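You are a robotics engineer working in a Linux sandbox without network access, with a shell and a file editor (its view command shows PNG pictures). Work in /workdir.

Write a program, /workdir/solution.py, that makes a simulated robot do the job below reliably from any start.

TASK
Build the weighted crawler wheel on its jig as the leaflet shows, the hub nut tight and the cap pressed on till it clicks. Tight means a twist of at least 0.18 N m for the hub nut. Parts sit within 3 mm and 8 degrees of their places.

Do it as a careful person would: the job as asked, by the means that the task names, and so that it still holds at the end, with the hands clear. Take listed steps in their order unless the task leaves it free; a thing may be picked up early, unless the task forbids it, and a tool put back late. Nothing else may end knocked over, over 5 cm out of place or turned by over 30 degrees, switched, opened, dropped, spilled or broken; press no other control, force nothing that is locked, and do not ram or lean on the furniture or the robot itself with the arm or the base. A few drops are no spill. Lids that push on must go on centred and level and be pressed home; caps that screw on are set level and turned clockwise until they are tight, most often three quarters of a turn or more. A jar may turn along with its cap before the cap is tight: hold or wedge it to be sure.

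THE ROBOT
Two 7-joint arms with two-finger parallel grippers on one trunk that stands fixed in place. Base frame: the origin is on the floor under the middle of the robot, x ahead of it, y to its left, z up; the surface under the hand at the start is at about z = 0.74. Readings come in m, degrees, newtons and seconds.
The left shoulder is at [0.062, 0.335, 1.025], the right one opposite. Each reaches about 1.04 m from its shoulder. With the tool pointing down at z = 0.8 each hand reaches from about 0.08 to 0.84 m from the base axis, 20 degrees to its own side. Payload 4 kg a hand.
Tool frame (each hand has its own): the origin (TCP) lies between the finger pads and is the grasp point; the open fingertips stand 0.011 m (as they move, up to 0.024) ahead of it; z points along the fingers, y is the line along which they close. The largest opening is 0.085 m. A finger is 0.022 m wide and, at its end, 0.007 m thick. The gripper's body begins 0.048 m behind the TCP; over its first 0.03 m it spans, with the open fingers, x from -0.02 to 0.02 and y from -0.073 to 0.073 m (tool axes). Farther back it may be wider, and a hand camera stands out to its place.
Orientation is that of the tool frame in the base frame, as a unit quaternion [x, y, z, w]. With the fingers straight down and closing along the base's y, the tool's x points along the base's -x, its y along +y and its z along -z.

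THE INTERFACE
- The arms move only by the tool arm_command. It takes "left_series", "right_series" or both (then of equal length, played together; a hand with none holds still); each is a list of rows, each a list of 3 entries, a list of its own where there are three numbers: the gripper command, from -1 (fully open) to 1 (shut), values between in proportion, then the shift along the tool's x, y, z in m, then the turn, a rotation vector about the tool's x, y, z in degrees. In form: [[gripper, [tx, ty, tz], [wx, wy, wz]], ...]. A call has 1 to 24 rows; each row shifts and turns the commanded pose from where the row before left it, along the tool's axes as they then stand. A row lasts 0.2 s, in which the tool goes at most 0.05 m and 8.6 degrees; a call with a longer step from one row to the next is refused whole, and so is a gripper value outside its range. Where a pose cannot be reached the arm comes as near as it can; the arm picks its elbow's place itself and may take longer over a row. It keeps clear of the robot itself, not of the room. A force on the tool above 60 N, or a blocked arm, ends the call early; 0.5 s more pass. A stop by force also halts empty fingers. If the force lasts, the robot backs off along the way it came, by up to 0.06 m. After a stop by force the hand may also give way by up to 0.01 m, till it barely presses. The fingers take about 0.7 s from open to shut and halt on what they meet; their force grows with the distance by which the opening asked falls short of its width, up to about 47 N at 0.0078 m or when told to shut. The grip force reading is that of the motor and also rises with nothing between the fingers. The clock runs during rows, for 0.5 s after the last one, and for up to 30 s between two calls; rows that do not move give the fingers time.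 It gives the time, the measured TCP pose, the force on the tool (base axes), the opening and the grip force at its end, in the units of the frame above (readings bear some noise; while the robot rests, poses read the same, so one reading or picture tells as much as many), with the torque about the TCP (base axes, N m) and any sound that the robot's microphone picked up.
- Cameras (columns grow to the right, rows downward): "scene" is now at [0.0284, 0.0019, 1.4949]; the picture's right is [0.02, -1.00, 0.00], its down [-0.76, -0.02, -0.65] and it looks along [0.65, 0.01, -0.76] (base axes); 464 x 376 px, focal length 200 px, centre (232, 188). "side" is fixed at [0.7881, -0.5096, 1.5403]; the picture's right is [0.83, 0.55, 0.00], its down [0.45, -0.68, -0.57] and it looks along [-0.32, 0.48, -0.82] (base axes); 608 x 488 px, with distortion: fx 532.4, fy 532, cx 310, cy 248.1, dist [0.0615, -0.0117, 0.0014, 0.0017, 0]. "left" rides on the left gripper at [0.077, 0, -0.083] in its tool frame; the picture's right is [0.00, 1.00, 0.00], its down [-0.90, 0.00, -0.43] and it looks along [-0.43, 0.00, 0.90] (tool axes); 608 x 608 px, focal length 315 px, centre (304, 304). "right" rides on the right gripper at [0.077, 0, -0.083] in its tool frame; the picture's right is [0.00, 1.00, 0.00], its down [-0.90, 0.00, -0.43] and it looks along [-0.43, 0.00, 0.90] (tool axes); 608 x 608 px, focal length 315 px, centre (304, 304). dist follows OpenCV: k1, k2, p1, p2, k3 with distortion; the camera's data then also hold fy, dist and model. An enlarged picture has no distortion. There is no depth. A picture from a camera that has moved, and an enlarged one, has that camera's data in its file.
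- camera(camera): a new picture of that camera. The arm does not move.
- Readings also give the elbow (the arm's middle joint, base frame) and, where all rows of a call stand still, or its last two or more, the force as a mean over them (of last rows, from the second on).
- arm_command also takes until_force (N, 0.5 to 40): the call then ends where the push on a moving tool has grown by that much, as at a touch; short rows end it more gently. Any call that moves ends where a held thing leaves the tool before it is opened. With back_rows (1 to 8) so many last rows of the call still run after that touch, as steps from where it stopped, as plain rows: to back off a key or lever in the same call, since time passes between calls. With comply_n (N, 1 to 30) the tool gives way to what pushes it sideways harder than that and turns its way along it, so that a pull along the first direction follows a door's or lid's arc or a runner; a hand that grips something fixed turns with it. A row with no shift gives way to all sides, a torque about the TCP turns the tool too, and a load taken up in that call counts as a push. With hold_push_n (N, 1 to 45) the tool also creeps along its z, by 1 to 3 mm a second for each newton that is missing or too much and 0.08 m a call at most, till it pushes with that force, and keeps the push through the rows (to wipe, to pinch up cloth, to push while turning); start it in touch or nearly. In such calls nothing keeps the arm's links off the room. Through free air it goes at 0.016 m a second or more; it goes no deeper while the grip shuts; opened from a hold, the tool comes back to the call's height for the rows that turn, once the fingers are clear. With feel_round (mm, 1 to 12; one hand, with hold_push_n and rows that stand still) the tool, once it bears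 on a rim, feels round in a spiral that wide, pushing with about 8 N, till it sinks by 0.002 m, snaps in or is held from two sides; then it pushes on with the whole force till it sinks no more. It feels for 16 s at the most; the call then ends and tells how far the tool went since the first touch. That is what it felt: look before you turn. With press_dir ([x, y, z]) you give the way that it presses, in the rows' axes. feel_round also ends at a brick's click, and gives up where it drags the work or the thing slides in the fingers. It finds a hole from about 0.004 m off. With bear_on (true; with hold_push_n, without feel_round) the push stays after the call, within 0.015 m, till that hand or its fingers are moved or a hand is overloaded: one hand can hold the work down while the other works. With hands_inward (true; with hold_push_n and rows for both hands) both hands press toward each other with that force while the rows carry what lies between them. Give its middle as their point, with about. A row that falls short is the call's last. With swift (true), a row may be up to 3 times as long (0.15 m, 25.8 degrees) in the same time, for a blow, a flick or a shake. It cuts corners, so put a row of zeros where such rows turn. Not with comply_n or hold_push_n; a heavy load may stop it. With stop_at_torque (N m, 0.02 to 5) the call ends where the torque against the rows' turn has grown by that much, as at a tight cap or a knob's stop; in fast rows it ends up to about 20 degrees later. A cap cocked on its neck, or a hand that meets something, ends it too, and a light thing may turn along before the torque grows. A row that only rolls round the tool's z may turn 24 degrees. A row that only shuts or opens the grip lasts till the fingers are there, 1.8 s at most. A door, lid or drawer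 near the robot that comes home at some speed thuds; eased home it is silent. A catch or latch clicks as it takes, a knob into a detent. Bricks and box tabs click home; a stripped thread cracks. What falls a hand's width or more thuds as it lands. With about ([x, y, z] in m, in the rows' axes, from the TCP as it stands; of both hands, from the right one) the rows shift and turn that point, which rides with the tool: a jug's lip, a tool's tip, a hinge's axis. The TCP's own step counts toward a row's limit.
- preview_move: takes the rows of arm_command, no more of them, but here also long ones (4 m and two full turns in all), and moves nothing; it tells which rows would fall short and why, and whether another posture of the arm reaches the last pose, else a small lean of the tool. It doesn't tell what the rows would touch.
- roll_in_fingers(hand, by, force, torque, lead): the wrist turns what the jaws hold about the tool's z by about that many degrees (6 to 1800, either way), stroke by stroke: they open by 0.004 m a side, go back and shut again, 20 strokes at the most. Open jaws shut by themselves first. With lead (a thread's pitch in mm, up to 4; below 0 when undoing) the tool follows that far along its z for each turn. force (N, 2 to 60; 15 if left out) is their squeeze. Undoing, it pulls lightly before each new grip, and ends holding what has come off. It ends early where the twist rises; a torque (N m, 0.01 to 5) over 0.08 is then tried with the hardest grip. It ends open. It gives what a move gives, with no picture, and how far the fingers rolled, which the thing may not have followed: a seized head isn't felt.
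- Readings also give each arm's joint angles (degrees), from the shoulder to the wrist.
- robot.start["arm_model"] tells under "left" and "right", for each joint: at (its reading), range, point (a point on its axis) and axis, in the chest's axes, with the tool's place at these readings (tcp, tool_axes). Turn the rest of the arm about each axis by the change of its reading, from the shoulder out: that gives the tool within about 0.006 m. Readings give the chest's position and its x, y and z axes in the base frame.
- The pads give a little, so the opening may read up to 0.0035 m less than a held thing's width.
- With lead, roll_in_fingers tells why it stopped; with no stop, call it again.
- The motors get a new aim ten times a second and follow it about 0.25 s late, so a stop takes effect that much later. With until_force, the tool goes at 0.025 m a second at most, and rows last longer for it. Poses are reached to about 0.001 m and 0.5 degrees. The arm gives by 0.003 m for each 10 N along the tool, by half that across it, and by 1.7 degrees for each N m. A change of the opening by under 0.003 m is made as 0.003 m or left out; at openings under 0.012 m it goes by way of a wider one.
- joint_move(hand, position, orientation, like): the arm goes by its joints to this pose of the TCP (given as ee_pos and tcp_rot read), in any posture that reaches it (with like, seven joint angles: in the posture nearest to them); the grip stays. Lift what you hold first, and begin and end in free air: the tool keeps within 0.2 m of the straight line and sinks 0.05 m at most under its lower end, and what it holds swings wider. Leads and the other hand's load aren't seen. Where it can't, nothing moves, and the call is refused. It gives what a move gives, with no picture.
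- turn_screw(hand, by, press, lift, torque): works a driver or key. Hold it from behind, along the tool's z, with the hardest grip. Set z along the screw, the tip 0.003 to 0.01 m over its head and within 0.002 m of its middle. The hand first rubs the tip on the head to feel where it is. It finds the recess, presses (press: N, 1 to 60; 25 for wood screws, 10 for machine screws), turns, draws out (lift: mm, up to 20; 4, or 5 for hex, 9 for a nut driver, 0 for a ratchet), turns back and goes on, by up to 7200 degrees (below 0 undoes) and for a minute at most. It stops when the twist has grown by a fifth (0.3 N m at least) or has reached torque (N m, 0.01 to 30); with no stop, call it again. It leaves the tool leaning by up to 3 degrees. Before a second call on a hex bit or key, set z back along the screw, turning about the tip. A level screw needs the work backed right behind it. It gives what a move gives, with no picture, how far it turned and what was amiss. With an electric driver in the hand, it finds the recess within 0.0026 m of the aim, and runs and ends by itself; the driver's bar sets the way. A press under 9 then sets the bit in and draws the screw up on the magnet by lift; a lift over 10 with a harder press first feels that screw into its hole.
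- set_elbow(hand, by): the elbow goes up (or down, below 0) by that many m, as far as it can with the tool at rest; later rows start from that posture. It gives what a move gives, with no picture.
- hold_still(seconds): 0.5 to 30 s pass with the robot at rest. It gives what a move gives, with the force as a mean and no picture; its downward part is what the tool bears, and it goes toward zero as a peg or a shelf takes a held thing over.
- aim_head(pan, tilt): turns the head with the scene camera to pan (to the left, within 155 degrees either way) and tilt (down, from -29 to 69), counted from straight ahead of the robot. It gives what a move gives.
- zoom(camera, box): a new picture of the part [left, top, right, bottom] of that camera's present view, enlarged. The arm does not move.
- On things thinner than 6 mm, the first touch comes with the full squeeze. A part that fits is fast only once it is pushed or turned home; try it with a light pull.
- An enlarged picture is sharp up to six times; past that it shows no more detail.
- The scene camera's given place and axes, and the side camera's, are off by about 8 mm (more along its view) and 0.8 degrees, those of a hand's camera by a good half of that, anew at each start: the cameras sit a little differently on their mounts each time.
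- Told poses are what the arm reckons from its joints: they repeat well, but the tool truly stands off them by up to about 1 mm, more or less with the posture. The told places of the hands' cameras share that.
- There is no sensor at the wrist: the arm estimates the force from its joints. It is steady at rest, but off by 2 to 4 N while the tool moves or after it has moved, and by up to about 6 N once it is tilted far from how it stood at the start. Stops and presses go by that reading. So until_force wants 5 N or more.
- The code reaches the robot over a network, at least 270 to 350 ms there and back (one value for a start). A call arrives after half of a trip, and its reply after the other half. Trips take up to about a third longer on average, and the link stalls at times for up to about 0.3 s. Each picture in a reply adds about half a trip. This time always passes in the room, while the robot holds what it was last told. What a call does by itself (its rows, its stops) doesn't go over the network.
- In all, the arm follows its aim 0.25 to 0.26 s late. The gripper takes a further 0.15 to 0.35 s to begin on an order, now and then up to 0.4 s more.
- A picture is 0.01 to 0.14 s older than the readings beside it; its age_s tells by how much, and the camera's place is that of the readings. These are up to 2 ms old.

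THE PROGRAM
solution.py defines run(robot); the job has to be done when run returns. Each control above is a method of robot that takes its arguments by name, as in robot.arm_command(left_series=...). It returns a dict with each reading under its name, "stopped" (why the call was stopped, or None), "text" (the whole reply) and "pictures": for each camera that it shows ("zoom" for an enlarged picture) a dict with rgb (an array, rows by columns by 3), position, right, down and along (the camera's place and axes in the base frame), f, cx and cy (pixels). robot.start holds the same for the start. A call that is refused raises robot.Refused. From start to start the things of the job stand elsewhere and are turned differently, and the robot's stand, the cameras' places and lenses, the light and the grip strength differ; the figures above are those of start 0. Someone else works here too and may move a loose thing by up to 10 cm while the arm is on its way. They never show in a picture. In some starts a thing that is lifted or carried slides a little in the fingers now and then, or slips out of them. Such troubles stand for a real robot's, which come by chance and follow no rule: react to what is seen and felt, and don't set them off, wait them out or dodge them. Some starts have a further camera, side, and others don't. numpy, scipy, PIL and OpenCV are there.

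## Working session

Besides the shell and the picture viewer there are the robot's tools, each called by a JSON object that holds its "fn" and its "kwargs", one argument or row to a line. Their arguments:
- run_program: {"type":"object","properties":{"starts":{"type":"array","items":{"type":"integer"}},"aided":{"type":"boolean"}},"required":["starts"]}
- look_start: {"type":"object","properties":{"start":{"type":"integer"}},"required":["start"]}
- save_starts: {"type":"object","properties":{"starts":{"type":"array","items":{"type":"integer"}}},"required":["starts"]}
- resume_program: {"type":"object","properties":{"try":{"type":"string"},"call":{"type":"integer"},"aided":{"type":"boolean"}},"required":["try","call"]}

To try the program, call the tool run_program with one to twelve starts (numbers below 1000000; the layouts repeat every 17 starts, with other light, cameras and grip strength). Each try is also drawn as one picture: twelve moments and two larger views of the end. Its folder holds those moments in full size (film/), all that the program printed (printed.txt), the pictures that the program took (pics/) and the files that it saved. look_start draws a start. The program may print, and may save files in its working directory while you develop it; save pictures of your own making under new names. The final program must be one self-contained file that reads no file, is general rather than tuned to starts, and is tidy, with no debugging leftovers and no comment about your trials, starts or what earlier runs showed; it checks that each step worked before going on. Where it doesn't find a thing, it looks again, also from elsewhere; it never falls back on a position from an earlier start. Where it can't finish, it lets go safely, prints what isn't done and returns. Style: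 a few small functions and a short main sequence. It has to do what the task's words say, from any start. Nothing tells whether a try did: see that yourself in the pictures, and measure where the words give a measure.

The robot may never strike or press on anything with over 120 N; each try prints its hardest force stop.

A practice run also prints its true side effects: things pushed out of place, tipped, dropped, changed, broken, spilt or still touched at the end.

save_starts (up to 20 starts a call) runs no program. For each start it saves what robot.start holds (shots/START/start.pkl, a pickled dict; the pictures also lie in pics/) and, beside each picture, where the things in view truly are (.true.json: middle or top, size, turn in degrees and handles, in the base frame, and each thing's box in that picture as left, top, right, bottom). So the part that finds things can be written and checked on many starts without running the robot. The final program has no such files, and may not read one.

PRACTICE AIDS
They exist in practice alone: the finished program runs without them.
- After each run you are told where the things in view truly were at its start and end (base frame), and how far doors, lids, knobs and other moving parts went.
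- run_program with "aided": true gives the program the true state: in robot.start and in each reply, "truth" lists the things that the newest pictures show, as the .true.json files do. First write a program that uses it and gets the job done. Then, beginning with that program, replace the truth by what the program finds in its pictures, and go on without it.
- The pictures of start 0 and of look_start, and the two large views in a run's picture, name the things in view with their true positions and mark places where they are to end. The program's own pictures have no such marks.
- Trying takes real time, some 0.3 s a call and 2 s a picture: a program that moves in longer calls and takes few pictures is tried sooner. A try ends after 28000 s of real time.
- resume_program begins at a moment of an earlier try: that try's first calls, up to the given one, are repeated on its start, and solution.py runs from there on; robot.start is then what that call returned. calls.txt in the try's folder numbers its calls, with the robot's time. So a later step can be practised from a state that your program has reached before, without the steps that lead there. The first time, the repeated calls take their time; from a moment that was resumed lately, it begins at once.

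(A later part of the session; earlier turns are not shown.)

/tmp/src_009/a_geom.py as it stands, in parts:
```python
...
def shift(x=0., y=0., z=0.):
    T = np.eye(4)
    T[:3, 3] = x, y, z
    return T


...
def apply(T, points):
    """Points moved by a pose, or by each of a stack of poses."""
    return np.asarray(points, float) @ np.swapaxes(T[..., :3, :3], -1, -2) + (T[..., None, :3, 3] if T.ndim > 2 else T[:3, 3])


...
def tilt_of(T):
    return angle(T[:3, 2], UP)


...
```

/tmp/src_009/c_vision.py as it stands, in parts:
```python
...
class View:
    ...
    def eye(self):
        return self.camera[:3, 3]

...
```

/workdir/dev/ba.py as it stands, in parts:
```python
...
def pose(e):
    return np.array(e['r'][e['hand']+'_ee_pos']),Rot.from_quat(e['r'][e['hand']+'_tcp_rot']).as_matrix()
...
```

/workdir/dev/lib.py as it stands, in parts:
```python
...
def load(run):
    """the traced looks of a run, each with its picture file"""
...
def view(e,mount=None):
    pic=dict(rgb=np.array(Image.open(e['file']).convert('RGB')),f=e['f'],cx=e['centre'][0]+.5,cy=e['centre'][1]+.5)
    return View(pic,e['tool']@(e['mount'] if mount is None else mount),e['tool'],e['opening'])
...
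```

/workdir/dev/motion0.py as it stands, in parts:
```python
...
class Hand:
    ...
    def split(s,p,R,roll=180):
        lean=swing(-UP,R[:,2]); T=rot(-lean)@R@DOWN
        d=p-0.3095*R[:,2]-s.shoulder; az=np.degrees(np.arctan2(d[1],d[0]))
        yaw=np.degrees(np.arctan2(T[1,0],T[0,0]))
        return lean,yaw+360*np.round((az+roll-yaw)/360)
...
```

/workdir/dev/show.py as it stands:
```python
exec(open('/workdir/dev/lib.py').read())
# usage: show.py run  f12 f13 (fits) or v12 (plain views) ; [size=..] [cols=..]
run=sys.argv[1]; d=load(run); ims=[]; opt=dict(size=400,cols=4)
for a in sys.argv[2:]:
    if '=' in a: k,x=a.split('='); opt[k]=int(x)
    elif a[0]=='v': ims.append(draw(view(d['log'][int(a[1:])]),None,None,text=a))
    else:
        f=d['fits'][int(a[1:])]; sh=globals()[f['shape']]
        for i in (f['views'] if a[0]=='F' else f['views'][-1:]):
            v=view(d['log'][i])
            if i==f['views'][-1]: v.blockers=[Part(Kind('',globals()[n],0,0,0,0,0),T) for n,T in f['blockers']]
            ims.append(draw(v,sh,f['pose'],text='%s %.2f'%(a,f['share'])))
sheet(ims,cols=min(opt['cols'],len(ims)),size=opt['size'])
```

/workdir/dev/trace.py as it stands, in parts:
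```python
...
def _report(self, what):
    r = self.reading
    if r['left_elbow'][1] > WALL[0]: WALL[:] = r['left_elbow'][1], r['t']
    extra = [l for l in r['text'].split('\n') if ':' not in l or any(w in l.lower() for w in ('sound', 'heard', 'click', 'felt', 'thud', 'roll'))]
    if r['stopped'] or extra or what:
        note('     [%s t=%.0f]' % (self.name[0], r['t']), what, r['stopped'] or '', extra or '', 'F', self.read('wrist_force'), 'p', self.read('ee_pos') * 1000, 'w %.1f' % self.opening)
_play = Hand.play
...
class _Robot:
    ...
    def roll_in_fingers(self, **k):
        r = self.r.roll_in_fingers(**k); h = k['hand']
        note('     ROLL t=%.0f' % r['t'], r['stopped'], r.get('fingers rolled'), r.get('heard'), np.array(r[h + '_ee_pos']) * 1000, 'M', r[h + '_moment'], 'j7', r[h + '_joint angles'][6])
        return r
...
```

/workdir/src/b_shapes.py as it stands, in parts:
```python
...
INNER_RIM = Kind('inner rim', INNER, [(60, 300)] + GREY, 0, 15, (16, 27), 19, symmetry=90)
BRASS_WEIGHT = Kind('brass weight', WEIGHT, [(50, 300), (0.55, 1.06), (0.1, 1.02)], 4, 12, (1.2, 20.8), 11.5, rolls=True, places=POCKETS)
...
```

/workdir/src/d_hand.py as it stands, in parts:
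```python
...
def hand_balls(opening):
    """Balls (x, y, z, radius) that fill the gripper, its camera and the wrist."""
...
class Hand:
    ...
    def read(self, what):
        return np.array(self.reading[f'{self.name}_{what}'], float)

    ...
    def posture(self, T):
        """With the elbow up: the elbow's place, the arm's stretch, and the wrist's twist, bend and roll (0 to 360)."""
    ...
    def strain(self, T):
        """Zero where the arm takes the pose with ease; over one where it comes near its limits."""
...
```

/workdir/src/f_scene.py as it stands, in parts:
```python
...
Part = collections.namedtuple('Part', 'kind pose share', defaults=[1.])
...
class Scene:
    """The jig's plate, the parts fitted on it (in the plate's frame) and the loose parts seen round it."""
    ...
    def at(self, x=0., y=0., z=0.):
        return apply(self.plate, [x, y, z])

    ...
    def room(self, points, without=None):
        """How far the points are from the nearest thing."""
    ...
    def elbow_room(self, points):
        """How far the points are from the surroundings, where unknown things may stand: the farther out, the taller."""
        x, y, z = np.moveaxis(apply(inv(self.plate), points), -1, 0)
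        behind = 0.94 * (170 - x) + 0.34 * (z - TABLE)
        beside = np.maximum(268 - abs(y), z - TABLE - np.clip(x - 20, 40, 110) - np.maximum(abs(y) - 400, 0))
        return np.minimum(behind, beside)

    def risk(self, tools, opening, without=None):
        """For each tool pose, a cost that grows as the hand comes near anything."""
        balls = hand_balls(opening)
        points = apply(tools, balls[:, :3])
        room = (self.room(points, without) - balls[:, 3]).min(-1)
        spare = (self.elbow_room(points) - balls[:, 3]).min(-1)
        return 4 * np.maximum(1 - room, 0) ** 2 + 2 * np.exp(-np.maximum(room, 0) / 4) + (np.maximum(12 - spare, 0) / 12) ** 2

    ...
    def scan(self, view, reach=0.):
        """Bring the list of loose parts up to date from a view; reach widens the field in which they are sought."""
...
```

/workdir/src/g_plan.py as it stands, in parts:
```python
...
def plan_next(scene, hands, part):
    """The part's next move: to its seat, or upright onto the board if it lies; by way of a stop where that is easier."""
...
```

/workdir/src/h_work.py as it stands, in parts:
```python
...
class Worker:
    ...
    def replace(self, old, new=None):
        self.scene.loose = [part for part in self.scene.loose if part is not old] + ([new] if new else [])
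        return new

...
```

```bash
cd /workdir && sed -i 's/^    if r\[.stopped.\] or extra or what:/    if r["stopped"] or extra or what:/; s/r\[.stopped.\] or ..., extra/(r["stopped"] or "").split("; the comm")[0].replace("the force on the tool changed by as much as was asked", "FORCE"), extra/' dev/trace.py; python3 - <<'E'
s=open('/workdir/dev/trace.py').read()
s=s.replace("""what, r['stopped'] or '', extra""","""what, (r['stopped'] or '').split('; the comm')[0].replace('the force on the tool changed by as much as was asked', 'FORCE'), extra""")
open('/workdir/dev/trace.py','w').write(s)
E
cat > dev/tr.sh <<'E'
#!/bin/bash
# tr.sh run from to
sed -n "$2,$3p" /workdir/runs/$1/trace.txt | sed 's/; the commanded pose[^F]*F/ F/; s/the force on the tool changed by as much as was asked/FORCE/; s/stopped in row/row/; s/(left hand)//; s/(right hand)//; s/{.until_force.: \([0-9]*\)}/uf\1/' | tr -s ' ' | cut -c1-${4:-200}
E
chmod +x dev/tr.sh; for r in runs/011_*; do echo $(basename $r) $(grep -n "PICK\|GAP\|TROUBLE" $r/trace.txt | awk '/PICK/{split($1,a,":"); printf "| %s:%s %s %s ", a[1], substr($3,1,2), substr($4,1,1), $9} /GAP/{printf "%s ", $3} /TROUBLE/{printf "! "}' | cut -c1-520); done; dev/tr.sh 011_start29 16 62
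```

```text
011_start28 | 3:ri l 0/0/0 -0.6 | 18:we r 16/16/16 11.8 11.8 10.7 12.1 10.6 ! 0.3 | 55:we r 16/16/16 11.5 11.3 10.1 11.0 9.9 ! 0.0 | 92:we r 16/16/16 11.3 10.4 10.0 11.9 10.2 ! 0.1 | 129:we r 16/16/16 10.8 12.3 10.3 12.3 10.7 ! -0.2 | 166:we r 8/8/8 0.5 | 181:we l 8/8/8 ! -0.3 | 199:we l 8/8/8 ! 0.0 | 217:we l 8/8/8 ! 0.2 | 234:we l 8/8/8 ! -2.2 | 252:we l 8/8/8 ! 0.2 | 269:we l 8/8/8 ! -0.4 | 286:we l 8/8/8 ! -0.2 | 304:we l 8/8/8 ! !
011_start29 | 3:ri l 8/2/8 -0.1 | 18:we l 24/24/24 8.5 9.4 8.6 9.4 9.1 ! -0.6 | 55:we l 24/24/24 8.7 0.8 | 74:we l 8/8/8 9.7 9.5 9.6 9.6 9.6 ! -0.2 | 111:we l 8/8/8 9.6 13.2 9.9 13.2 9.7 ! -0.4 | 148:we l 8/8/8 10.2 11.5 13.2 12.3 10.4 ! -0.1 | 185:we l 8/8/8 10.2 13.1 13.3 12.7 9.9 ! -0.0 | 222:we l 8/8/8 10.5 9.9 10.2 11.9 9.9 ! -0.1 | 259:we l 8/8/8 10.6 12.9 10.2 12.9 10.0 ! -0.6 | 296:we l 8/8/8 10.0 11.7 12.8 13.2 9.9 ! -0.5 | 333:we l 8/8/8 9.3 9.4 9.7 11.7 9.6 !
011_start31 | 3:ri l 8/5/8 0.3 | 18:we l 0/0/0 0.0 | 33:we l 0/0/0 0.7 ! | 52:we r 8/8/8 -0.7 ! | 72:we l 8/8/8 -0.1 ! | 91:ri l 0/0/0 -0.7 | 107:le t held 0.4 | 125:ri l 0/0/0 -0.2 | 141:wa l 24/7/24 0.6 | 156:nu l 0/9/0 0.9 | 192:ca l 0/0/0 1.1
011_start34 | 3:ri r 0/7/0 7.0 6.9 6.8 7.0 7.0 ! -0.4 | 41:ri r 0/7/0 -0.1 | 58:we r 0/0/0 -0.4 | 76:we r 0/0/0 -0.4 ! | 97:we r 0/0/0 -0.2 | 114:we r 106/16/16 -2.0 | 125:we l 45/45/45 1.4 | 137:we r 0/0/0 -0.1 ! | 157:ri l 0/0/0 -0.1 | 174:ri t held 12.6 12.3 1.5 | 202:ri r 16/16/16 -0.0 | 217:wa r 8/9/8 1.5 | 234:nu r 0/0/0 0.3 | 273:ca l 0/0/0 !
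011_start36 | 3:ri l 0/0/0 0.1 | 18:we l 0/0/0 0.1 ! | 38:we l 0/0/0 ! ! 0.4 | 59:we l 0/0/0 ! ! -0.1 | 80:we l 0/0/0 ! ! 0.1 | 100:we l 0/0/0 !
011_start40 | 3:ri l 0/0/0 -0.2 | 18:we r 0/0/0 1.0 | 33:we l 0/0/0 -0.5 | 49:we r 0/0/0 0.5 | 64:we l 8/8/8 1.0 ! | 85:ri l 16/14/16 0.3 | 102:le t held 22.5 -0.2 | 125:ri l 8/8/8 0.3 !
 fit#5 examine INNER v[33, 34] share 0.68 at [565.75 103.72 789.18] tilt 0.3 d [-0.28 0.05 -0.07] r [-0.25 -0.03 0.51]
 fit#6 inspect WEIGHT v[36, 37] share 0.80 at [694.67 33.04 750.78] tilt 0.1 d [ 0.08 0.03 -0.02] r [-0.12 -0.02 0.1 ]
PICK brass weight left t=217 cost 28.6 lean 24/24/24 held [10.46 -0. 40.61] stretch 608/538 roll 68/108 goal [ 0. -19. 4.]
 [l t=222] grip 24.0 F [1. 1.3 1.1] p [691.3 28.2 855.1] w 25.3
 fit#7 pick WEIGHT v[37, 38] share 0.84 at [695. 33.1 750.86] tilt 0.0 d [0.33 0.06 0.08] r [0.09 0.03 0.01]
 [l t=230] uf12 F [1.6 1.2 1.2] p [688. 32.5 780.7] w 25.3
 [l t=232] grip 3.0 F [1.6 1.4 1.2] p [688.1 32.5 781.1] w 12.0
 fit#8 check_load WEIGHT v[39] share 0.74 at [565.74 85.91 815.58] tilt 1.4 d [ 0.43 -0.41 0.16] r [ 1.34 -0.17 -0.6 ]
 LOAD [ 0.43 -0.41 0.16] [ 1.34 -0.17 -0.6 ] true-est [ 0.25 0.58 -0.57]
 fit#9 locate INNER v[40] share 0.70 at [565.61 104.05 789.24] tilt 0.0 d [-0.04 -0.24 -0.01] r [-0. -0. -0.2]
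 fit#10 check_load WEIGHT v[41] share 0.77 at [565.76 84.59 794.4 ] tilt 0.1 d [-0.01 0. 0.04] r [ 0.13 -0. -0.06]
 LOAD [-0.01 0. 0.04] [ 0.13 -0. -0.06] true-est [-0.01 0.84 -0.63]
 [l t=243] uf8 row 6 : FORCE F [2.6 0.5 2. ] p [561.4 80.3 810. ] w 12.0
 GAP 8.5 JAM
 fit#11 check_load WEIGHT v[42] share 0.74 at [565.45 84.78 786.51] tilt 0.6 d [-0.05 0.09 0.01] r [-0.49 -0.01 0.22]
 LOAD [-0.05 0.09 0.01] [-0.49 -0.01 0.22] true-est [-0.04 0.49 -0.5 ]
 [l t=248] uf8 row 5 : FORCE F [2.2 1.4 1.8] p [559.7 79.7 810.9] w 12.0
 GAP 9.4 JAM
 fit#12 check_load WEIGHT v[43] share 0.73 at [565.48 84.77 786.89] tilt 0.8 d [0. 0.03 0.02] r [-0.23 0.66 0.11]
 LOAD [0. 0.03 0.02] [-0.23 0.66 0.11] true-est [ 0.13 0.51 -0.17]
 [l t=253] uf8 row 6 : FORCE F [2.6 0.1 2.2] p [561.2 80.4 810. ] w 12.0
 GAP 8.6 JAM
 fit#13 check_load WEIGHT v[44] share 0.71 at [565.78 85.5 786.22] tilt 0.2 d [-0.03 0.11 0.01] r [-0.32 0.04 0.15]
 LOAD [-0.03 0.11 0.01] [-0.32 0.04 0.15] true-est [ 0.51 0.2 -1.08]
 [l t=258] uf8 row 5 : FORCE F [1.3 0.9 1.7] p [559.3 79.3 810.8] w 12.0
 GAP 9.4 JAM
 fit#14 check_load WEIGHT v[45] share 0.73 at [564.61 83.58 786.08] tilt 0.3 d [-0.02 -0.01 0.02] r [-0.01 0.06 0. ]
 LOAD [-0.02 -0.01 0.02] [-0.01 0.06 0. ] true-est [-0.25 0.73 -0.89]
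 [l t=264] uf8 row 5 : FORCE F [ 2.2 -0.3 1.8] p [561.5 81.4 810.5] w 12.0
 GAP 9.1 JAM
!! TROUBLE the brass weight does not go into its seat
 fit#15 check_load WEIGHT v[47] share 0.73 at [694.99 32.55 781.42] tilt 0.2 d [-0.03 -0. -0.04] r [ 0.05 -0.09 -0.02]
 LOAD [-0.03 -0. -0.04] [ 0.05 -0.09 -0.02] true-est [ 0.53 0.7 -0.88]
 [l t=272] uf8 F [1.5 1.5 3.4] p [687.8 31.5 780.9] w 12.0
 GAP -0.6 
 [l t=274] grip 18.0 F [2.1 1. 0.9] p [687.5 31.5 779.6] w 18.4
 fit#16 locate INNER v[48] share 0.61 at [564.92 104.81 789.25] tilt 0.0 d [-0.3 -0.07 -0.01] r [-0. 0. -0.07]
 fit#17 examine WEIGHT v[49, 50] share 0.10 at [584.23 103.37 781.36] tilt 1.9 d [ 0.15 -0.49 0.6 ] r [ 0.96 -1.62 0. ]
 fit#18 inspect WEIGHT v[52, 53] share 0.81 at [694.25 32.71 750.77] tilt 0.1 d [-0.34 0.41 0.26] r [ 0.66 0.09 -0.07]
PICK brass weight left t=300 cost 28.6 lean 24/24/24 held [10.46 -0. 40.61] stretch 608/538 roll 68/108 goal [ 0. -19. 4.]
 [l t=306] grip 24.0 F [1.7 0.6 0.9] p [691.3 27.5 854.2] w 24.3
 fit#19 pick WEIGHT v[53, 54] share 0.82 at [694.68 32.74 750.98] tilt 0.0 d [0.43 0.03 0.21] r [0.06 0.04 0.01]
 [l t=314] uf12 F [3. 0.7 0.4] p [687. 31.8 781. ] w 24.3
 [l t=316] grip 3.0 F [3. 0.8 2.5] p [687.2 31.7 781.4] w 12.0
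 fit#20 check_load WEIGHT v[55] share 0.74 at [565.88 85.9 815.57] tilt 2.1 d [ 0.32 -0.47 0.14] r [ 1.74 -0.49 -0.77]
 LOAD [ 0.32 -0.47 0.14] [ 1.74 -0.49 -0.77] true-est [ 0.33 0.68 -0.62]
 fit#21 locate INNER v[56] share 0.70 at [565.21 104.92 789.25] tilt 0.0 d [ 0.07 0.11 -0. ] r [-0. -0. -0.51]
```

```bash
cd /workdir && grep -h PICK runs/011_start28/trace.txt runs/011_start29/trace.txt runs/011_start31/trace.txt| cut -c1-130 | awk '!s[$0 $7]++' | sed -n '1,3p;6,7p;15,18p;25,32p'; cat > /tmp/t7.py <<'E'
exec(open('/workdir/dev/lib.py').read())
class R: start=pickle.load(open('/workdir/shots/0/start.pkl','rb'))
hands=[Hand(R,'left'),Hand(R,'right')]
d=load('011_start29'); L=d['log']
sc=Scene(L[35]['plate'])
for e in L[:28]:
    if e['radius'] in (120,125): sc.scan(view(e))
sc.loose=[p for p in sc.loose if p.kind is not INNER_RIM]; sc.fitted=[Part(INNER_RIM,np.eye(4))]
sc.scan(view(L[35]),100)
for p in sc.loose: print(p.kind.name,(p.pose[:3,3]-sc.at()).round(),'%.0f %.2f'%(tilt_of(p.pose),p.share))
for part in [p for p in sc.loose if p.kind is BRASS_WEIGHT]:
    pl=plan_next(sc,hands,part); h=pl.hand; kind=part.kind; print(pl.cost,h.name)
    for T,o in ((part.pose@pl.grasp,kind.width+kind.gap),(pl.goal@pl.grasp,kind.width+5)):
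        b=hand_balls(o); P=apply(T,b[:,:3]); room=sc.room(P,part)-b[:,3]; sp=sc.elbow_room(P)-b[:,3]
        print('  strain %.1f %.1f'%(h.strain(T),h.strain(shift(z=60)@T)),'risk',sc.risk(T[None],o,part),'room %.1f'%room.min(),b[room.argmin()],'spare %.0f'%sp.min(),np.array(h.posture(T)[1:]))
E
python3 /tmp/t7.py
```

```text
PICK inner rim left t=185 cost 0.0 lean 0/0/0 held [ 0.   -0.   43.47] stretch 551/676 roll 208/124 goal [-0.  0.  0.]
PICK brass weight right t=242 cost 21.4 lean 16/16/16 held [10.6  0.  39.7] stretch 596/661 roll 182/132 goal [-19.   0.   4.]
PICK brass weight right t=342 cost 21.4 lean 16/16/16 held [10.6  0.  39.7] stretch 596/661 roll 182/132 goal [-19.   0.   4.]
PICK brass weight right t=639 cost 6.7 lean 8/8/8 held [ 3.71  0.   41.21] stretch 491/564 roll 258/201 goal [-19.   0.   4.]
PICK brass weight left t=701 cost 31.6 lean 8/8/8 held [ 2.02 -0.   38.89] stretch 699/739 roll 49/169 goal [19.  0.  4.]
PICK inner rim left t=168 cost 1.0 lean 8/2/8 held [ 2.86  0.   44.8 ] stretch 446/589 roll 208/227 goal [ 0. -0.  0.]
PICK brass weight left t=217 cost 28.6 lean 24/24/24 held [10.46 -0.   40.61] stretch 608/538 roll 68/108 goal [  0. -19.   4.]
PICK brass weight left t=300 cost 28.6 lean 24/24/24 held [10.46 -0.   40.61] stretch 608/538 roll 68/108 goal [  0. -19.   4.]
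PICK brass weight left t=356 cost 31.0 lean 8/8/8 held [ 1.81 -0.   37.4 ] stretch 658/532 roll 224/352 goal [19. -0.  4.]
PICK brass weight left t=1031 cost 30.9 lean 8/8/8 held [ 1.81 -0.   37.4 ] stretch 659/530 roll 224/352 goal [19.  0.  4.]
PICK inner rim left t=182 cost 1.0 lean 8/5/8 held [ 2.86  0.   44.8 ] stretch 460/621 roll 182/222 goal [ 0. -0.  0.]
PICK brass weight left t=241 cost 1.6 lean 0/0/0 held [ 0.  -0.  37.5] stretch 611/607 roll 99/197 goal [19.  0.  4.]
PICK brass weight left t=298 cost 1.4 lean 0/0/0 held [ 0.   0.  37.5] stretch 515/571 roll 84/198 goal [-19.  -0.   4.]
PICK brass weight right t=378 cost 2.0 lean 8/8/8 held [-1.81 -0.   37.4 ] stretch 676/702 roll 151/235 goal [  0. -19.   4.]
PICK brass weight left t=447 cost 2.9 lean 8/8/8 held [ 1.16  0.   37.82] stretch 712/584 roll 167/80 goal [ 0. 19.  4.]
PICK lock ring left t=521 cost 1.0 lean 0/0/0 held [ 0.   -0.   23.66] stretch 500/588 roll 85/48 goal [ 0. -0. 14.]
PICK tyre left t=580 cost 1.1 lean 0/0/0 held [  0.   -41.    55.04] stretch 640/626 roll 315/301 goal [ 0. -0.  3.]
tyre [  4. 184. -10.] 0 0.90
outer rim [  72. -148.  -12.] 1 0.85
lock ring [-133.  222.  -15.] 6 0.71
tyre [ 13. -12. -10.] 3 0.37
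hub nut [ 98. -30.  -9.] 1 0.67
brass weight [129. -72. -16.] 0 0.66
brass weight [ 82.  20. -10.] 0 0.61
brass weight [ -13. -118.  -10.] 1 0.58
hub washer [ 47.  72. -10.] 1 0.54
hub cap [-31. -65.  -0.] 3 0.52
brass weight [111.  32. -16.] 0 0.50
28.564766732393586 left
  strain 0.0 0.0 risk [0.15] room 10.3 [11.   19.   24.13  0.  ] spare 30 [607.32  28.14  40.    68.12]
  strain 0.0 0.0 risk [23.16] room -1.3 [ 7.5  12.   12.42  3.5 ] spare 123 [538.03  33.25  47.61 107.95]
29.159859894426145 left
  strain 0.0 0.0 risk [0.75] room 3.9 [11.   19.   24.13  0.  ] spare 45 [694.56  19.38  86.39  50.85]
  strain 0.0 0.0 risk [23.16] room -1.3 [ -7.5  -12.    12.42   3.5 ] spare 145 [538.03  33.25  47.61 287.95]
28.463064136500336 left
  strain 0.0 0.0 risk [0.05] room 14.6 [ 11.   -19.    24.13   0.  ] spare 100 [635.31  23.54  68.82 237.85]
  strain 0.0 0.0 risk [23.16] room -1.3 [ 7.5  12.   12.42  3.5 ] spare 123 [538.03  33.25  47.61 107.95]
28.63506289233109 left
  strain 0.0 0.0 risk [0.22] room 8.8 [11.   19.   24.13  0.  ] spare 42 [599.53  30.52  49.24  93.54]
  strain 0.0 0.0 risk [23.16] room -1.3 [ 7.5  12.   12.42  3.5 ] spare 123 [538.03  33.25  47.61 107.95]
```

```bash
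cd /workdir && dev/tr.sh 011_start40 102 145 170; echo; dev/tr.sh 011_start36 18 58 170
```

```text
PICK tyre left t=504 cost 1.1 lean 0/0/0 held [ 0. -41. 55.04] stretch 647/596 roll 293/54 goal [0. 0. 3.]
 [l t=506] grip 34.5 F [ 0.3 -0.1 1.8] p [656. 225.3 858.8] w 35.1
 fit#43 pick TYRE v[86, 87] share 0.71 at [656.33 230.35 768.3 ] tilt 0.1 d [ 0.15 1.07 -0.63] r [ 0.01 0.19 -0.03]
 [l t=518] uf12 F [-1.4 0.6 1.8] p [696.8 240.9 800.2] w 35.1
 [l t=519] grip 16.5 F [-1.1 0.5 2.2] p [696.6 240.5 800.8] w 24.7
 fit#44 check_load TYRE v[88] share 0.75 at [673.99 89.78 880.27] tilt 0.7 d [ 0.53 -0.04 0.05] r [ 0.16 -0.32 -0. ]
 fit#45 check_load TYRE v[88] share 0.83 at [673.63 89.82 880.74] tilt 0.6 d [-0.31 0.06 -0.41] r [ 0.15 -0.2 -0. ]
 LOAD [ 0.53 -0.04 0.05] [ 0.16 -0.32 -0. ] true-est [ 0.9 -1.54 0.26]
 fit#46 locate STUD v[89] share 0.88 at [616.36 56.07 814.83] tilt 0.0 d [-0.01 -0.16 0. ] r [ 0. -0. 0.]
 fit#47 check_load TYRE v[90] share 0.77 at [616.13 56.06 859.65] tilt 0.1 d [ 0.02 -0.02 -0.03] r [-0.05 0.04 -0. ]
 fit#48 check_load TYRE v[90] share 0.85 at [615.84 56.15 860.1 ] tilt 0.1 d [ 0.24 0.2 -0.48] r [-0.07 0.14 -0. ]
 LOAD [ 0.02 -0.02 -0.03] [-0.05 0.04 -0. ] true-est [ 0.65 -0.86 -0.35]
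 [l t=542] uf8 row 21 : FORCE F [-1. 1.9 2.3] p [596.6 91.2 836.5] w 24.7
 GAP 22.5 JAM
 fit#49 check_load TYRE v[91] share 0.76 at [615.56 56.37 850.94] tilt 0.3 d [ 0.03 0.03 -0.02] r [ 0.04 0.05 -0. ]
 fit#50 check_load TYRE v[91] share 0.83 at [615.35 56.44 851.28] tilt 0.3 d [ 0.19 0.2 -0.36] r [ 0.01 0.09 -0. ]
 LOAD [ 0.03 0.03 -0.02] [ 0.04 0.05 -0. ] true-est [-0.19 -0.54 -0.06]
 [l t=552] uf8 F [-1.2 -1.1 0. ] p [596. 91.5 823.4] w 24.7
 [l t=554] uf8 F [-0.4 0.3 0.9] p [596.1 91.6 813.8] w 24.7
 GAP -0.2 
 [l t=556] grip 30.7 F [-0.4 0.4 1.3] p [596.1 91.6 813.8] w 31.2
 fit#51 examine TYRE v[92, 93] share 0.51 at [616.77 56.38 780.49] tilt 1.0 d [ 0.01 0.19 -0.34] r [ 0.86 -0.44 -0.02]
 fit#52 inspect OUTER v[95, 96] share 0.86 at [723.78 53.81 757.58] tilt 0.2 d [ 0.51 -0.43 0.78] r [ 0.01 -0.21 0.05]
PICK outer rim left t=574 cost 1.6 lean 8/8/8 held [-1.19 -0. 32.77] stretch 679/655 roll 206/51 goal [ 0. 0. 28.]
 [l t=577] grip 26.0 F [-1.5 0.2 -0.3] p [716.7 47.8 860.3] w 26.0
 fit#53 pick OUTER v[96, 97] share 0.86 at [723.96 53.48 757.62] tilt 0.1 d [ 0.18 -0.33 0.04] r [-0.09 0.17 0. ]
 [l t=584] uf12 F [-1.3 1.3 6.6] p [720.8 53.1 783.1] w 25.5
 [l t=586] grip 11.0 F [-0.8 2.3 2.3] p [720.1 54.1 778.8] w 20.0
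 fit#54 check_load OUTER v[98] share 0.85 at [657.08 80.26 868.65] tilt 0.6 d [ 0.28 0.29 -0.01] r [ 0.24 -0.56 0.03]
 LOAD [ 0.28 0.29 -0.01] [ 0.24 -0.56 0.03] true-est [ 1.6 -0.54 -0.13]
 fit#55 locate STUD v[99] share 0.85 at [616.23 56.2 814.83] tilt 0.0 d [-0.13 -0.09 -0. ] r [ 0. -0. -0.]
 fit#56 check_load OUTER v[100] share 0.86 at [615.82 56.25 847.57] tilt 0.1 d [ 0.08 -0.01 -0.06] r [0.03 0.17 0. ]
 LOAD [ 0.08 -0.01 -0.06] [0.03 0.17 0. ] true-est [ 1.33 -0.76 -0.24]
 [l t=602] uf8 F [-2.1 -0.3 2.2] p [620.9 56.9 816.6] w 20.0
 GAP 0.3 
 [l t=604] grip 26.0 F [-1.3 -0.6 0. ] p [620.7 57.2 814.7] w 25.2
 fit#57 examine OUTER v[101, 102] share 0.18 at [616.73 55.26 814.95] tilt 0.8 d [-0.23 -0.09 0.12] r [ 0.78 -0.11 -0. ]
!! TROUBLE the outer rim does not sit in its seat
 [l t=614] grip 31.2 F [-0.8 0.6 -1. ] p [626.4 33.6 861.6] w 31.2
 fit#58 locate TYRE v[104] share 0.46 at [616.58 56.4 780.85] tilt 0.0 d [-0.19 0.2 0.02] r [0. 0. 0.]
 fit#59 examine OUTER v[105, 106] share 0.16 at [616.84 55.43 814.77] tilt 0.3 d [-0.12 0.07 -0.06] r [-0.1 -0.27 -0. ]
max left elbow y [0.351, 29.2] cpu 93

PICK brass weight left t=208 cost 1.4 lean 0/0/0 held [ 0. -0. 37.5] stretch 538/669 roll 208/200 goal [19. 0. 4.]
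 [l t=211] grip 24.0 F [-0.3 -2. -0.5] p [532.2 60.7 862.5] w 22.4
 fit#7 pick WEIGHT v[37, 38] share 0.88 at [531.72 80.29 750.98] tilt 0.1 d [ 0.01 0.04 -0.09] r [0. 0.07 0. ]
 [l t=220] uf12 F [-0.8 -1.8 1. ] p [530.8 79.7 777. ] w 22.4
 [l t=221] grip 3.0 F [-0.8 -1.8 1. ] p [531. 79.6 777.3] w 11.6
 fit#8 check_load WEIGHT v[39] share 0.39 at [683.54 106.48 814.76] tilt 0.4 d [ 0.51 -0.12 0.16] r [-0.3 0.49 0. ]
 fit#9 check_load WEIGHT v[39] share 0.45 at [684.12 106.26 815.22] tilt 0.4 d [ 0.2 0.11 -0.3 ] r [ 0.1 0.13 -0. ]
 LOAD [ 0.51 -0.12 0.16] [-0.3 0.49 0. ] true-est [ 0.46 0.48 -0.24]
 fit#10 locate INNER v[40] share 0.70 at [664.73 105.29 789.06] tilt 0.0 d [-0.02 -0.28 0.01] r [-0. -0. -0.07]
 fit#11 check_load WEIGHT v[41] share 0.44 at [683.77 104.98 794.53] tilt 0.3 d [0.27 0.26 0.02] r [ 0.31 -0.1 -0. ]
 LOAD [0.27 0.26 0.02] [ 0.31 -0.1 -0. ] true-est [ 0.23 0.98 -0.48]
 [l t=234] uf8 F [-1.6 -2. 2.3] p [684. 104.4 797.3] w 11.6
 GAP 0.1 
 [l t=235] grip 17.6 F [-0.6 -2. 0. ] p [683.7 104.7 795.3] w 17.2
 fit#12 examine WEIGHT v[42, 43] share 0.08 at [662.59 84.77 776.27] tilt 3.0 d [-0.21 -0.15 -0.29] r [-2.69 1.22 -0.01]
!! TROUBLE the brass weight does not sit in its seat
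 [l t=247] grip 23.2 F [ 0.1 -2.4 -0.1] p [633.9 90.7 850. ] w 23.2
 fit#13 locate INNER v[45] share 0.77 at [664.67 105.4 789.04] tilt 0.0 d [-0.08 -0.17 -0.01] r [-0. 0. 0.04]
 fit#14 examine WEIGHT v[46, 47] share 0.17 at [684.7 104. 781.06] tilt 1.3 d [-0.05 -0.22 0.5 ] r [ 0.48 -1.18 -0.03]
 fit#15 inspect WEIGHT v[49, 50] share 0.93 at [561.02 27.56 757.26] tilt 0.1 d [ 0.26 -0.33 0.66] r [ 0.01 -0.12 0.01]
PICK brass weight left t=269 cost 1.4 lean 0/0/0 held [ 0. -0. 37.5] stretch 590/669 roll 121/200 goal [19. 0. 4.]
 [l t=271] grip 24.0 F [-1.2 -1. 1. ] p [561. 14.8 850.5] w 23.2
 fit#16 pick WEIGHT v[50, 51] share 0.93 at [560.83 27.46 757.18] tilt 0.1 d [-0.19 -0.1 -0.08] r [0.05 0.08 0. ]
 [l t=277] uf12 F [-1.1 -2.4 0.6] p [560.9 26.8 783.8] w 23.2
 [l t=279] grip 3.0 F [-0.9 -2.5 0.7] p [561. 26.7 784.1] w 12.0
 fit#17 check_load WEIGHT v[52] share 0.39 at [682.62 105.9 815.25] tilt 0.5 d [0.06 0.02 0.08] r [ 0.61 -0.38 0. ]
 LOAD [0.06 0.02 0.08] [ 0.61 -0.38 0. ] true-est [-0.63 0.9 1.25]
 fit#18 locate INNER v[53] share 0.66 at [664.66 105.3 789.06] tilt 0.0 d [-0.09 -0.27 0.01] r [-0. -0. -0.09]
 fit#19 check_load WEIGHT v[54] share 0.41 at [683.98 105.64 794.75] tilt 0.3 d [-0.01 0. 0.04] r [0.04 0.08 0. ]
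 fit#20 check_load WEIGHT v[54] share 0.47 at [684.75 106.1 795.21] tilt 3.8 d [ 0.12 0.28 -0.38] r [-0.3 -2.18 0.02]
 LOAD [-0.01 0. 0.04] [0.04 0.08 0. ] true-est [0.01 0.63 0.75]
!! TROUBLE the left hand fell short
!! TROUBLE the left hand fell short
 fit#21 check_load WEIGHT v[57] share 0.46 at [560.92 27.11 788.08] tilt 1.7 d [-0.25 -0.03 -0.03] r [ 0.25 -1.56 -0. ]
 LOAD [-0.25 -0.03 -0.03] [ 0.25 -1.56 -0. ] true-est [ 0.11 -0.09 1.08]
 [l t=301] uf8 F [-1.7 0. 4.9] p [561.7 27.8 784.2] w 12.0
 GAP 0.4 
 [l t=303] grip 18.0 F [-1.9 -0.3 1.9] p [561.5 28. 781.9] w 18.3
 fit#22 locate INNER v[58] share 0.77 at [664.66 105.21 789.05] tilt 0.0 d [-0.09 -0.36 -0.01] r [-0. 0. -0.06]
 fit#23 examine WEIGHT v[59, 60] share 0.19 at [664.94 85.82 779.47] tilt 1.9 d [-0.62 0.72 -1.08] r [-1.59 -1.1 -0.01]
 fit#24 inspect WEIGHT v[62, 63] share 0.90 at [561.04 28.14 756.88] tilt 0.1 d [-0.02 0. 0.28] r [ 0.06 -0.1 0.02]
```

```bash
cd /workdir && python3 dev/show.py 011_start36 F14 f11 size=420 cols=3 && cp /tmp/m.png /tmp/m1.png && python3 dev/show.py 011_start40 F51 F57 size=315 cols=4 && python3 -c "
from PIL import Image;import numpy as np
a,b=[np.array(Image.open(f)) for f in ('/tmp/m1.png','/tmp/m.png')];Image.fromarray(np.vstack([a,b])).save('/tmp/m.png')"
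```

```text
(no output)
```

View /tmp/m.png

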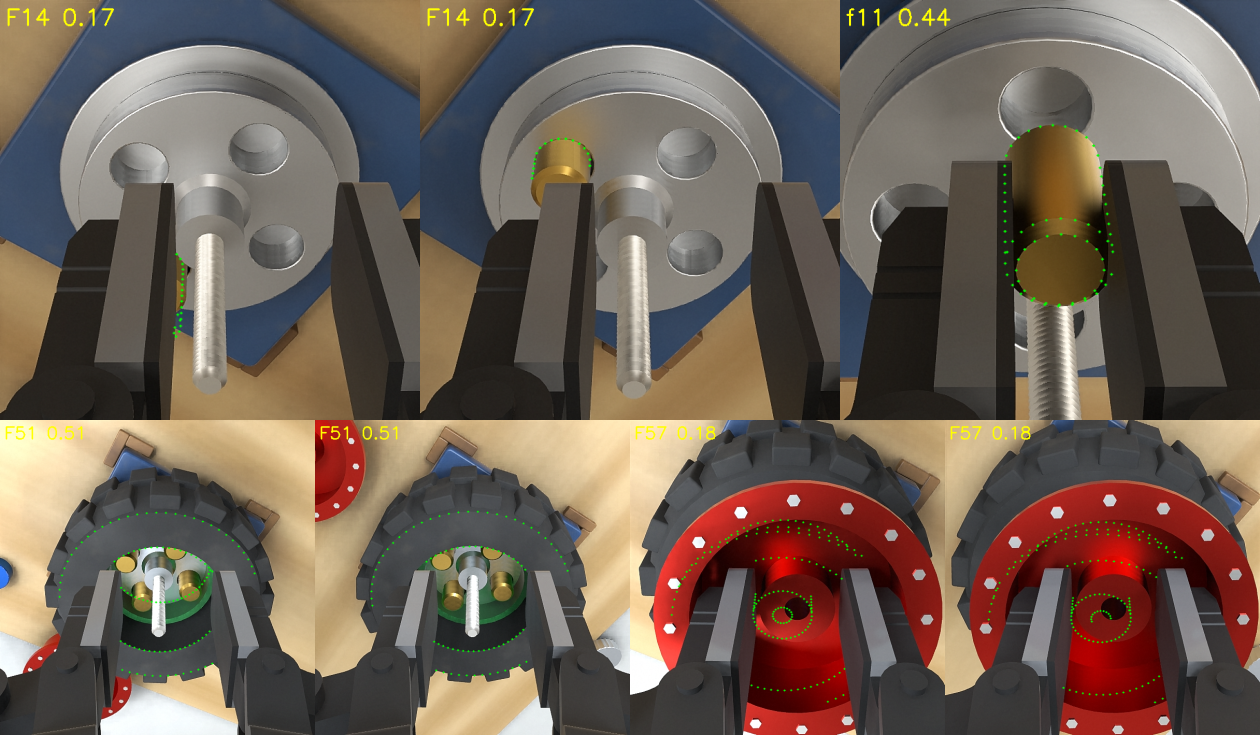

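```bash
cd /workdir && dev/tr.sh 011_start34 2 16 170; dev/tr.sh 011_start34 40 57 170 | grep "fit\|GAP"; echo; dev/tr.sh 011_start34 248 310 170 | grep -v "grip 35\|uf12"
```

```text
 fit#0 inspect INNER v[27, 28] share 0.59 at [485.04 -40.98 776.8 ] tilt 6.8 d [-0.46 0.49 0.49] r [ 0.19 -1.83 -0.34]
PICK inner rim right t=152 cost 0.0 lean 0/7/0 held [ 0. 0. 43.47] stretch 489/631 roll 137/63 goal [0. 0. 0.]
 [r t=157] grip 27.0 F [ 1.1 -0.8 -1.5] p [487.9 -43.5 858.6] w 26.9
 fit#1 pick INNER v[28, 29] share 0.54 at [484.98 -40.52 777.16] tilt 7.0 d [-0.06 0.46 0.35] r [-0. -0.15 0. ]
 [r t=165] uf12 F [0. 0.4 1. ] p [483. -40.6 786.4] w 26.9
 [r t=166] grip 6.0 F [0.1 0.4 1.4] p [483. -40.5 786.6] w 16.8
 fit#2 check_load INNER v[30] share 0.63 at [615.45 3.16 834.19] tilt 0.1 d [-0. 0.14 0.05] r [ 0.09 -0.05 0.02]
 LOAD [-0. 0.14 0.05] [ 0.09 -0.05 0.02] true-est [ 1.16 0.46 -0.81]
 fit#3 locate PEG v[31] share 0.94 at [615.31 -44.98 763.83] tilt 0.0 d [-0.15 0.14 -0.01] r [-0. -0. 0.05]
 fit#4 check_load INNER v[32] share 0.63 at [615.17 -44.79 813.26] tilt 0.2 d [-0.02 0. 0.04] r [-0. 0.12 -0. ]
 LOAD [-0.02 0. 0.04] [-0. 0.12 -0. ] true-est [ 0.21 0.17 -0.74]
 [r t=181] uf8 row 6 : FORCE F [-1. 0.8 0.7] p [615.2 -44.5 806.4] w 16.8
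 GAP 7.0 JAM
 fit#5 check_load INNER v[33] share 0.64 at [615.62 -45.39 804.78] tilt 0.5 d [-0.06 -0.02 0.04] r [-0.07 0.24 -0. ]
 LOAD [-0.06 -0.02 0.04] [-0.07 0.24 -0. ] true-est [ 0.62 0.62 -1.22]
 fit#13 inspect INNER v[43, 44] share 0.56 at [485.91 -40.15 777.07] tilt 6.8 d [-0.47 -0.23 0.76] r [-0.16 -1.8 2.06]
 fit#14 pick INNER v[44, 45] share 0.56 at [485.92 -39.89 777.31] tilt 7.1 d [0. 0.26 0.24] r [-0.16 -0.3 2.15]
 fit#15 check_load INNER v[46] share 0.57 at [573.73 -21.1 833.98] tilt 0.4 d [-0.21 0.02 -0.07] r [-0.29 0.07 -0.33]
 fit#16 check_load INNER v[46] share 0.64 at [572.79 -20.56 833.01] tilt 0.5 d [-0.37 0.01 0.9 ] r [-0.16 0.41 -0.26]
 fit#17 locate PEG v[47] share 0.96 at [615.39 -45. 763.83] tilt 0.0 d [-0.07 0.12 -0.01] r [-0. -0. -0.02]
 fit#18 check_load INNER v[48] share 0.60 at [615.03 -44.8 813.38] tilt 0.1 d [-0.19 -0.01 -0.06] r [-0.07 0.24 -0.21]
 fit#19 check_load INNER v[48] share 0.65 at [613.68 -44.02 811.77] tilt 2.6 d [ 1.31 -0.01 -1.53] r [ 0.14 -3.2 -0.26]
 GAP -0.1 
 fit#20 examine INNER v[49, 50] share 0.79 at [615.6 -44.96 789.41] tilt 0.1 d [0.14 0.15 0.07] r [-0.05 0.04 3.78]
 fit#21 inspect WEIGHT v[52, 53] share 0.94 at [ 699.54 -253.11 756.74] tilt 0.1 d [-0.03 0.13 -0.06] r [ 0.02 -0.05 -0. ]

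 GAP 0.3 
 [r t=926] grip 31.2 F [1.8 0.2 2. ] p [615.1 -45. 836.7] w 31.1
 fit#105 examine NUT v[156, 157] share 0.89 at [615.78 -45. 817.53] tilt 0.1 d [0.31 0.11 0.69] r [-0. -0.07 -0. ]
 fit#106 examine NUT v[158, 159] share 0.36 at [615.95 -45.07 817.24] tilt 0.3 d [-0.67 0.16 0.9 ] r [-0.17 -0.27 -0. ]
 ROLL t=987 None 420.0 None [615.4 -45.1 831.1] M [0.13, 0.12, 0.02] j7 -20.7
 ROLL t=1025 None 420.0 None [615.6 -45.4 832.7] M [0.07, 0.01, -0.21] j7 -25.0
 ROLL t=1065 None 420.0 None [615.3 -45. 832.5] M [0.14, 0.12, -0.04] j7 -27.4
 ROLL t=1104 None 420.0 None [616.1 -45.5 831. ] M [-0.14, 0.37, -0.09] j7 -28.3
 ROLL t=1142 None 420.0 None [614.9 -45.1 832.7] M [0.17, 0.29, -0.12] j7 -28.6
 ROLL t=1165 the twist at the wrist rose to the torque asked for 131.0 None [615.4 -44.8 832.7] M [0.0, 0.07, -0.09] j7 -46.6
 fit#107 examine NUT v[166, 167] share 0.85 at [615.74 -44.88 811.45] tilt 0.2 d [ 0.06 -0.17 0.11] r [-0.15 -0.07 0. ]
 fit#108 inspect CAP v[169, 170] share 0.95 at [ 582.06 -121.92 753.52] tilt 0.2 d [-0.06 -0.95 1.32] r [-0.22 -0.04 -0.01]
PICK hub cap left t=1193 cost 3.7 lean 0/0/0 held [ 0. -0. 29.48] stretch 694/685 roll 131/49 goal [ 0. 0. 63.]
 [l t=1196] grip 26.0 F [-0.9 0.1 0.3] p [ 581.6 -129.5 848.8] w 25.9
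 fit#109 pick CAP v[170, 171] share 0.95 at [ 582.2 -121.95 753.38] tilt 0.4 d [ 0.14 -0.03 -0.14] r [-0.2 -0.11 0. ]
 [l t=1204] grip 5.0 F [-1.6 0.4 2.3] p [ 581.4 -121.9 777.7] w 14.0
 fit#110 check_load CAP v[172] share 0.75 at [615.44 -44.73 863.99] tilt 0.5 d [0.55 0.09 0.24] r [ 0.35 0.2 -0. ]
 LOAD [0.55 0.09 0.24] [ 0.35 0.2 -0. ] true-est [ 0.49 -0.14 1.99]
 fit#111 locate STUD v[173] share 0.79 at [616.58 -44.38 815.24] tilt 0.0 d [-0.02 0. -0. ] r [-0. 0. -0.]
 [l t=1212] row 3 : the held thing left the tool F [ 1.2 -1.5 -0.4] p [617. -44.5 866.5] w 5.6
!! TROUBLE row 3 : the held thing left the tool; the commanded pose is now the measured one
 [l t=1214] grip 11.6 F [ 1.1 -1.4 -0.3] p [617. -44.5 866.5] w 11.5
 fit#112 locate OUTER v[175] share 0.93 at [616.61 -44.74 795.3 ] tilt 0.0 d [-0.02 -0.15 0.06] r [ 0. -0.01 -0. ]
 fit#113 examine CAP v[176, 177] share 0.79 at [616.73 -44.69 826.12] tilt 0.3 d [0.77 0.21 0.88] r [ 0.13 -0.25 0. ]
 [l t=1225] grip 1.0 F [-0.5 0.7 -0.9] p [619.1 -55. 875.7] w 0.0
 [l t=1229] uf6 F [-1.4 0.4 1. ] p [614.9 -45.2 855.9] w 0.0
 [l t=1231] {'hold_push_n': 15} F [-5.6 3.2 15.1] p [615.4 -45.8 855.6] w 0.0
 [l t=1234] {'hold_push_n': 25} ['heard: snap'] F [-9.3 5.6 25.1] p [615.6 -45.9 854.5] w 0.0
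 [l t=1237] grip 40.0 F [-0.6 1.2 -2.9] p [615.4 -46.4 865.3] w 39.9
 fit#114 examine CAP v[179, 180] share 0.91 at [616.64 -45.12 825.27] tilt 0.2 d [-0.76 -0.35 1.03] r [-0.05 -0.21 0. ]
 [l t=1245] grip 1.0 F [-0.7 1.2 -0.9] p [604.8 -48.1 875.3] w 0.0
 [l t=1251] uf6 F [-1.2 2.5 2. ] p [615.3 -44.8 855. ] w 0.0
 [l t=1254] grip 40.0 F [-1.8 1.9 -1.8] p [615.4 -45.3 884.8] w 39.9
 fit#115 examine CAP v[182, 183] share 0.89 at [616.83 -45.06 825.34] tilt 0.2 d [ 0.86 -0.15 1.1 ] r [-0.01 -0.16 0. ]
 [l t=1262] grip 1.0 F [ 1.7 1. -1.5] p [605.1 -48.2 876. ] w 0.0
 [l t=1269] uf6 F [-0.8 1.8 -2. ] p [615.1 -44.7 855.1] w 0.0
 [l t=1272] grip 40.0 F [-3.2 2.2 -1.4] p [614.6 -45. 885.4] w 39.9
 fit#116 examine CAP v[185, 186] share 0.88 at [616.55 -45.03 825.2 ] tilt 0.3 d [-0.84 -0.26 0.96] r [ 0.11 -0.27 -0. ]
max left elbow y [0.3709, 804.5] cpu 124
```

```bash
cd /workdir && grep -n "roll_in" runs/011_start34/calls.txt | cut -c1-200; cat > solution.py <<'E'
import numpy as np
def run(robot):
    def nut():
        r = robot.zoom(camera='right', box=[204, 280, 404, 480])
        return [(t['name'][-3:], t['centre'], t['yaw']) for t in r['truth'] if t['name'] in ('hub nut', 'inner rim', 'wheel jig', 'hub washer')]
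    print(nut())
    for torque in 0.2, 0.3, 0.45, 0.6, 0.8, 1.1, 1.5:
        r = robot.roll_in_fingers(hand='right', by=120, force=20, torque=torque, lead=1)
        print(torque, r['stopped'], r.get('fingers rolled'), r.get('heard'), r['right_ee_pos'], nut())
E
```

```text
493:493 986.7 s roll_in_fingers
497:497 1025.2 s roll_in_fingers
501:501 1064.7 s roll_in_fingers
505:505 1103.8 s roll_in_fingers
509:509 1142.4 s roll_in_fingers
513:513 1165.2 s roll_in_fingers
```

{"fn": "resume_program", "kwargs": {
  "try": "011_start34",
  "call": 513,
  "aided": true
}}

```text
start 34: the program ran to its end; ended at 1276 s after 15 calls; force stops 0; side effects: none; picture: runs/012_start34/film.png
truly, at the start (base frame, m): inner rim middle [0.485, -0.041, 0.778], turned 40.0 degrees; brass weight middle [0.57, -0.19, 0.757], turned 12.0 degrees; brass weight middle [0.743, 0.02, 0.746], turned 90.0 degrees; brass weight middle [0.656, -0.291, 0.757], turned 112.0 degrees; brass weight middle [0.699, -0.253, 0.757], turned -102.0 degrees; green lock ring middle [0.521, 0.146, 0.753], turned -52.0 degrees; crawler tyre middle [0.665, 0.11, 0.768], turned -90.0 degrees; outer rim middle [0.51, -0.151, 0.757], turned -180.0 degrees; hub washer middle [0.507, -0.284, 0.749], turned -23.0 degrees; hub nut middle [0.657, -0.171, 0.751], turned 147.0 degrees; hub cap middle [0.581, -0.122, 0.752], turned -97.0 degrees; caddy middle [0.532, 0.317, 0.757], turned -90.0 degrees; folded club t-shirt middle [0.551, -0.428, 0.771], turned -89.0 degrees; transponder middle [0.665, 0.26, 0.748], turned -102.0 degrees; folded club t-shirt middle [0.549, -0.436, 0.75], turned -91.0 degrees; stopwatch middle [0.671, 0.337, 0.748], turned -82.0 degrees
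truly, at the end (base frame, m): inner rim middle [0.615, -0.045, 0.789], turned -5.0 degrees; brass weight middle [0.617, -0.026, 0.771], turned 9.0 degrees; brass weight middle [0.613, -0.064, 0.771], turned -5.0 degrees; brass weight middle [0.597, -0.043, 0.771], turned -177.0 degrees; brass weight middle [0.634, -0.047, 0.771], turned 133.0 degrees; green lock ring middle [0.614, -0.044, 0.777], turned -102.0 degrees; crawler tyre middle [0.615, -0.045, 0.781], turned 39.0 degrees; outer rim middle [0.615, -0.045, 0.795], turned -101.0 degrees; hub washer middle [0.615, -0.045, 0.802], turned -52.0 degrees; hub nut middle [0.615, -0.045, 0.811], turned 136.0 degrees; hub cap middle [0.581, -0.122, 0.752], turned -97.0 degrees; wheel jig middle [0.615, -0.045, 0.755], turned -91.0 degrees; wheel kit board middle [0.615, -0.045, 0.745], turned -90.0 degrees; wheel leaflet middle [0.912, -0.086, 0.873], turned -89.0 degrees; transponder middle [0.665, 0.26, 0.748], turned -102.0 degrees; thermometer middle [0.749, 0.26, 0.749], turned -84.0 degrees
[('rim', [0.615, -0.045, 0.789], -2.0), ('her', [0.615, -0.045, 0.802], -48.0), ('nut', [0.615, -0.045, 0.811], 173.0), ('jig', [0.615, -0.045, 0.755], -91.0)]
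0.2 the twist at the wrist rose to the torque asked for 2.0 None [0.6162, -0.0453, 0.8331] [('rim', [0.615, -0.045, 0.789], -2.0), ('her', [0.615, -0.045, 0.802], -48.0), ('nut', [0.615, -0.045, 0.811], 166.0), ('jig', [0.615, -0.045, 0.755], -91.0)]
0.3 the twist at the wrist rose to the torque asked for 2.0 None [0.616, -0.0457, 0.8332] [('rim', [0.615, -0.045, 0.789], -3.0), ('her', [0.615, -0.045, 0.802], -50.0), ('nut', [0.615, -0.045, 0.811], 158.0), ('jig', [0.615, -0.045, 0.755], -91.0)]
0.45 the twist at the wrist rose to the torque asked for 3.0 None [0.6157, -0.0456, 0.8333] [('rim', [0.615, -0.045, 0.789], -1.0), ('her', [0.615, -0.045, 0.802], -48.0), ('nut', [0.615, -0.045, 0.811], 151.0), ('jig', [0.615, -0.045, 0.755], -91.0)]
0.6 the twist at the wrist rose to the torque asked for 30.0 None [0.6152, -0.0449, 0.8336] [('rim', [0.615, -0.045, 0.789], -4.0), ('her', [0.615, -0.045, 0.802], -51.0), ('nut', [0.615, -0.045, 0.811], 140.0), ('jig', [0.615, -0.045, 0.755], -91.0)]
0.8 None 120.0 None [0.6152, -0.0451, 0.8335] [('rim', [0.615, -0.045, 0.789], -5.0), ('her', [0.615, -0.045, 0.802], -52.0), ('nut', [0.615, -0.045, 0.811], 138.0), ('jig', [0.615, -0.045, 0.755], -91.0)]
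1.1 None 120.0 None [0.615, -0.044, 0.8329] [('rim', [0.615, -0.045, 0.789], -5.0), ('her', [0.615, -0.045, 0.802], -52.0), ('nut', [0.615, -0.045, 0.811], 137.0), ('jig', [0.615, -0.045, 0.755], -91.0)]
1.5 None 120.0 None [0.6149, -0.0439, 0.8329] [('rim', [0.615, -0.045, 0.789], -5.0), ('her', [0.615, -0.045, 0.802], -52.0), ('nut', [0.615, -0.045, 0.811], 136.0), ('jig', [0.615, -0.045, 0.755], -91.0)]
```

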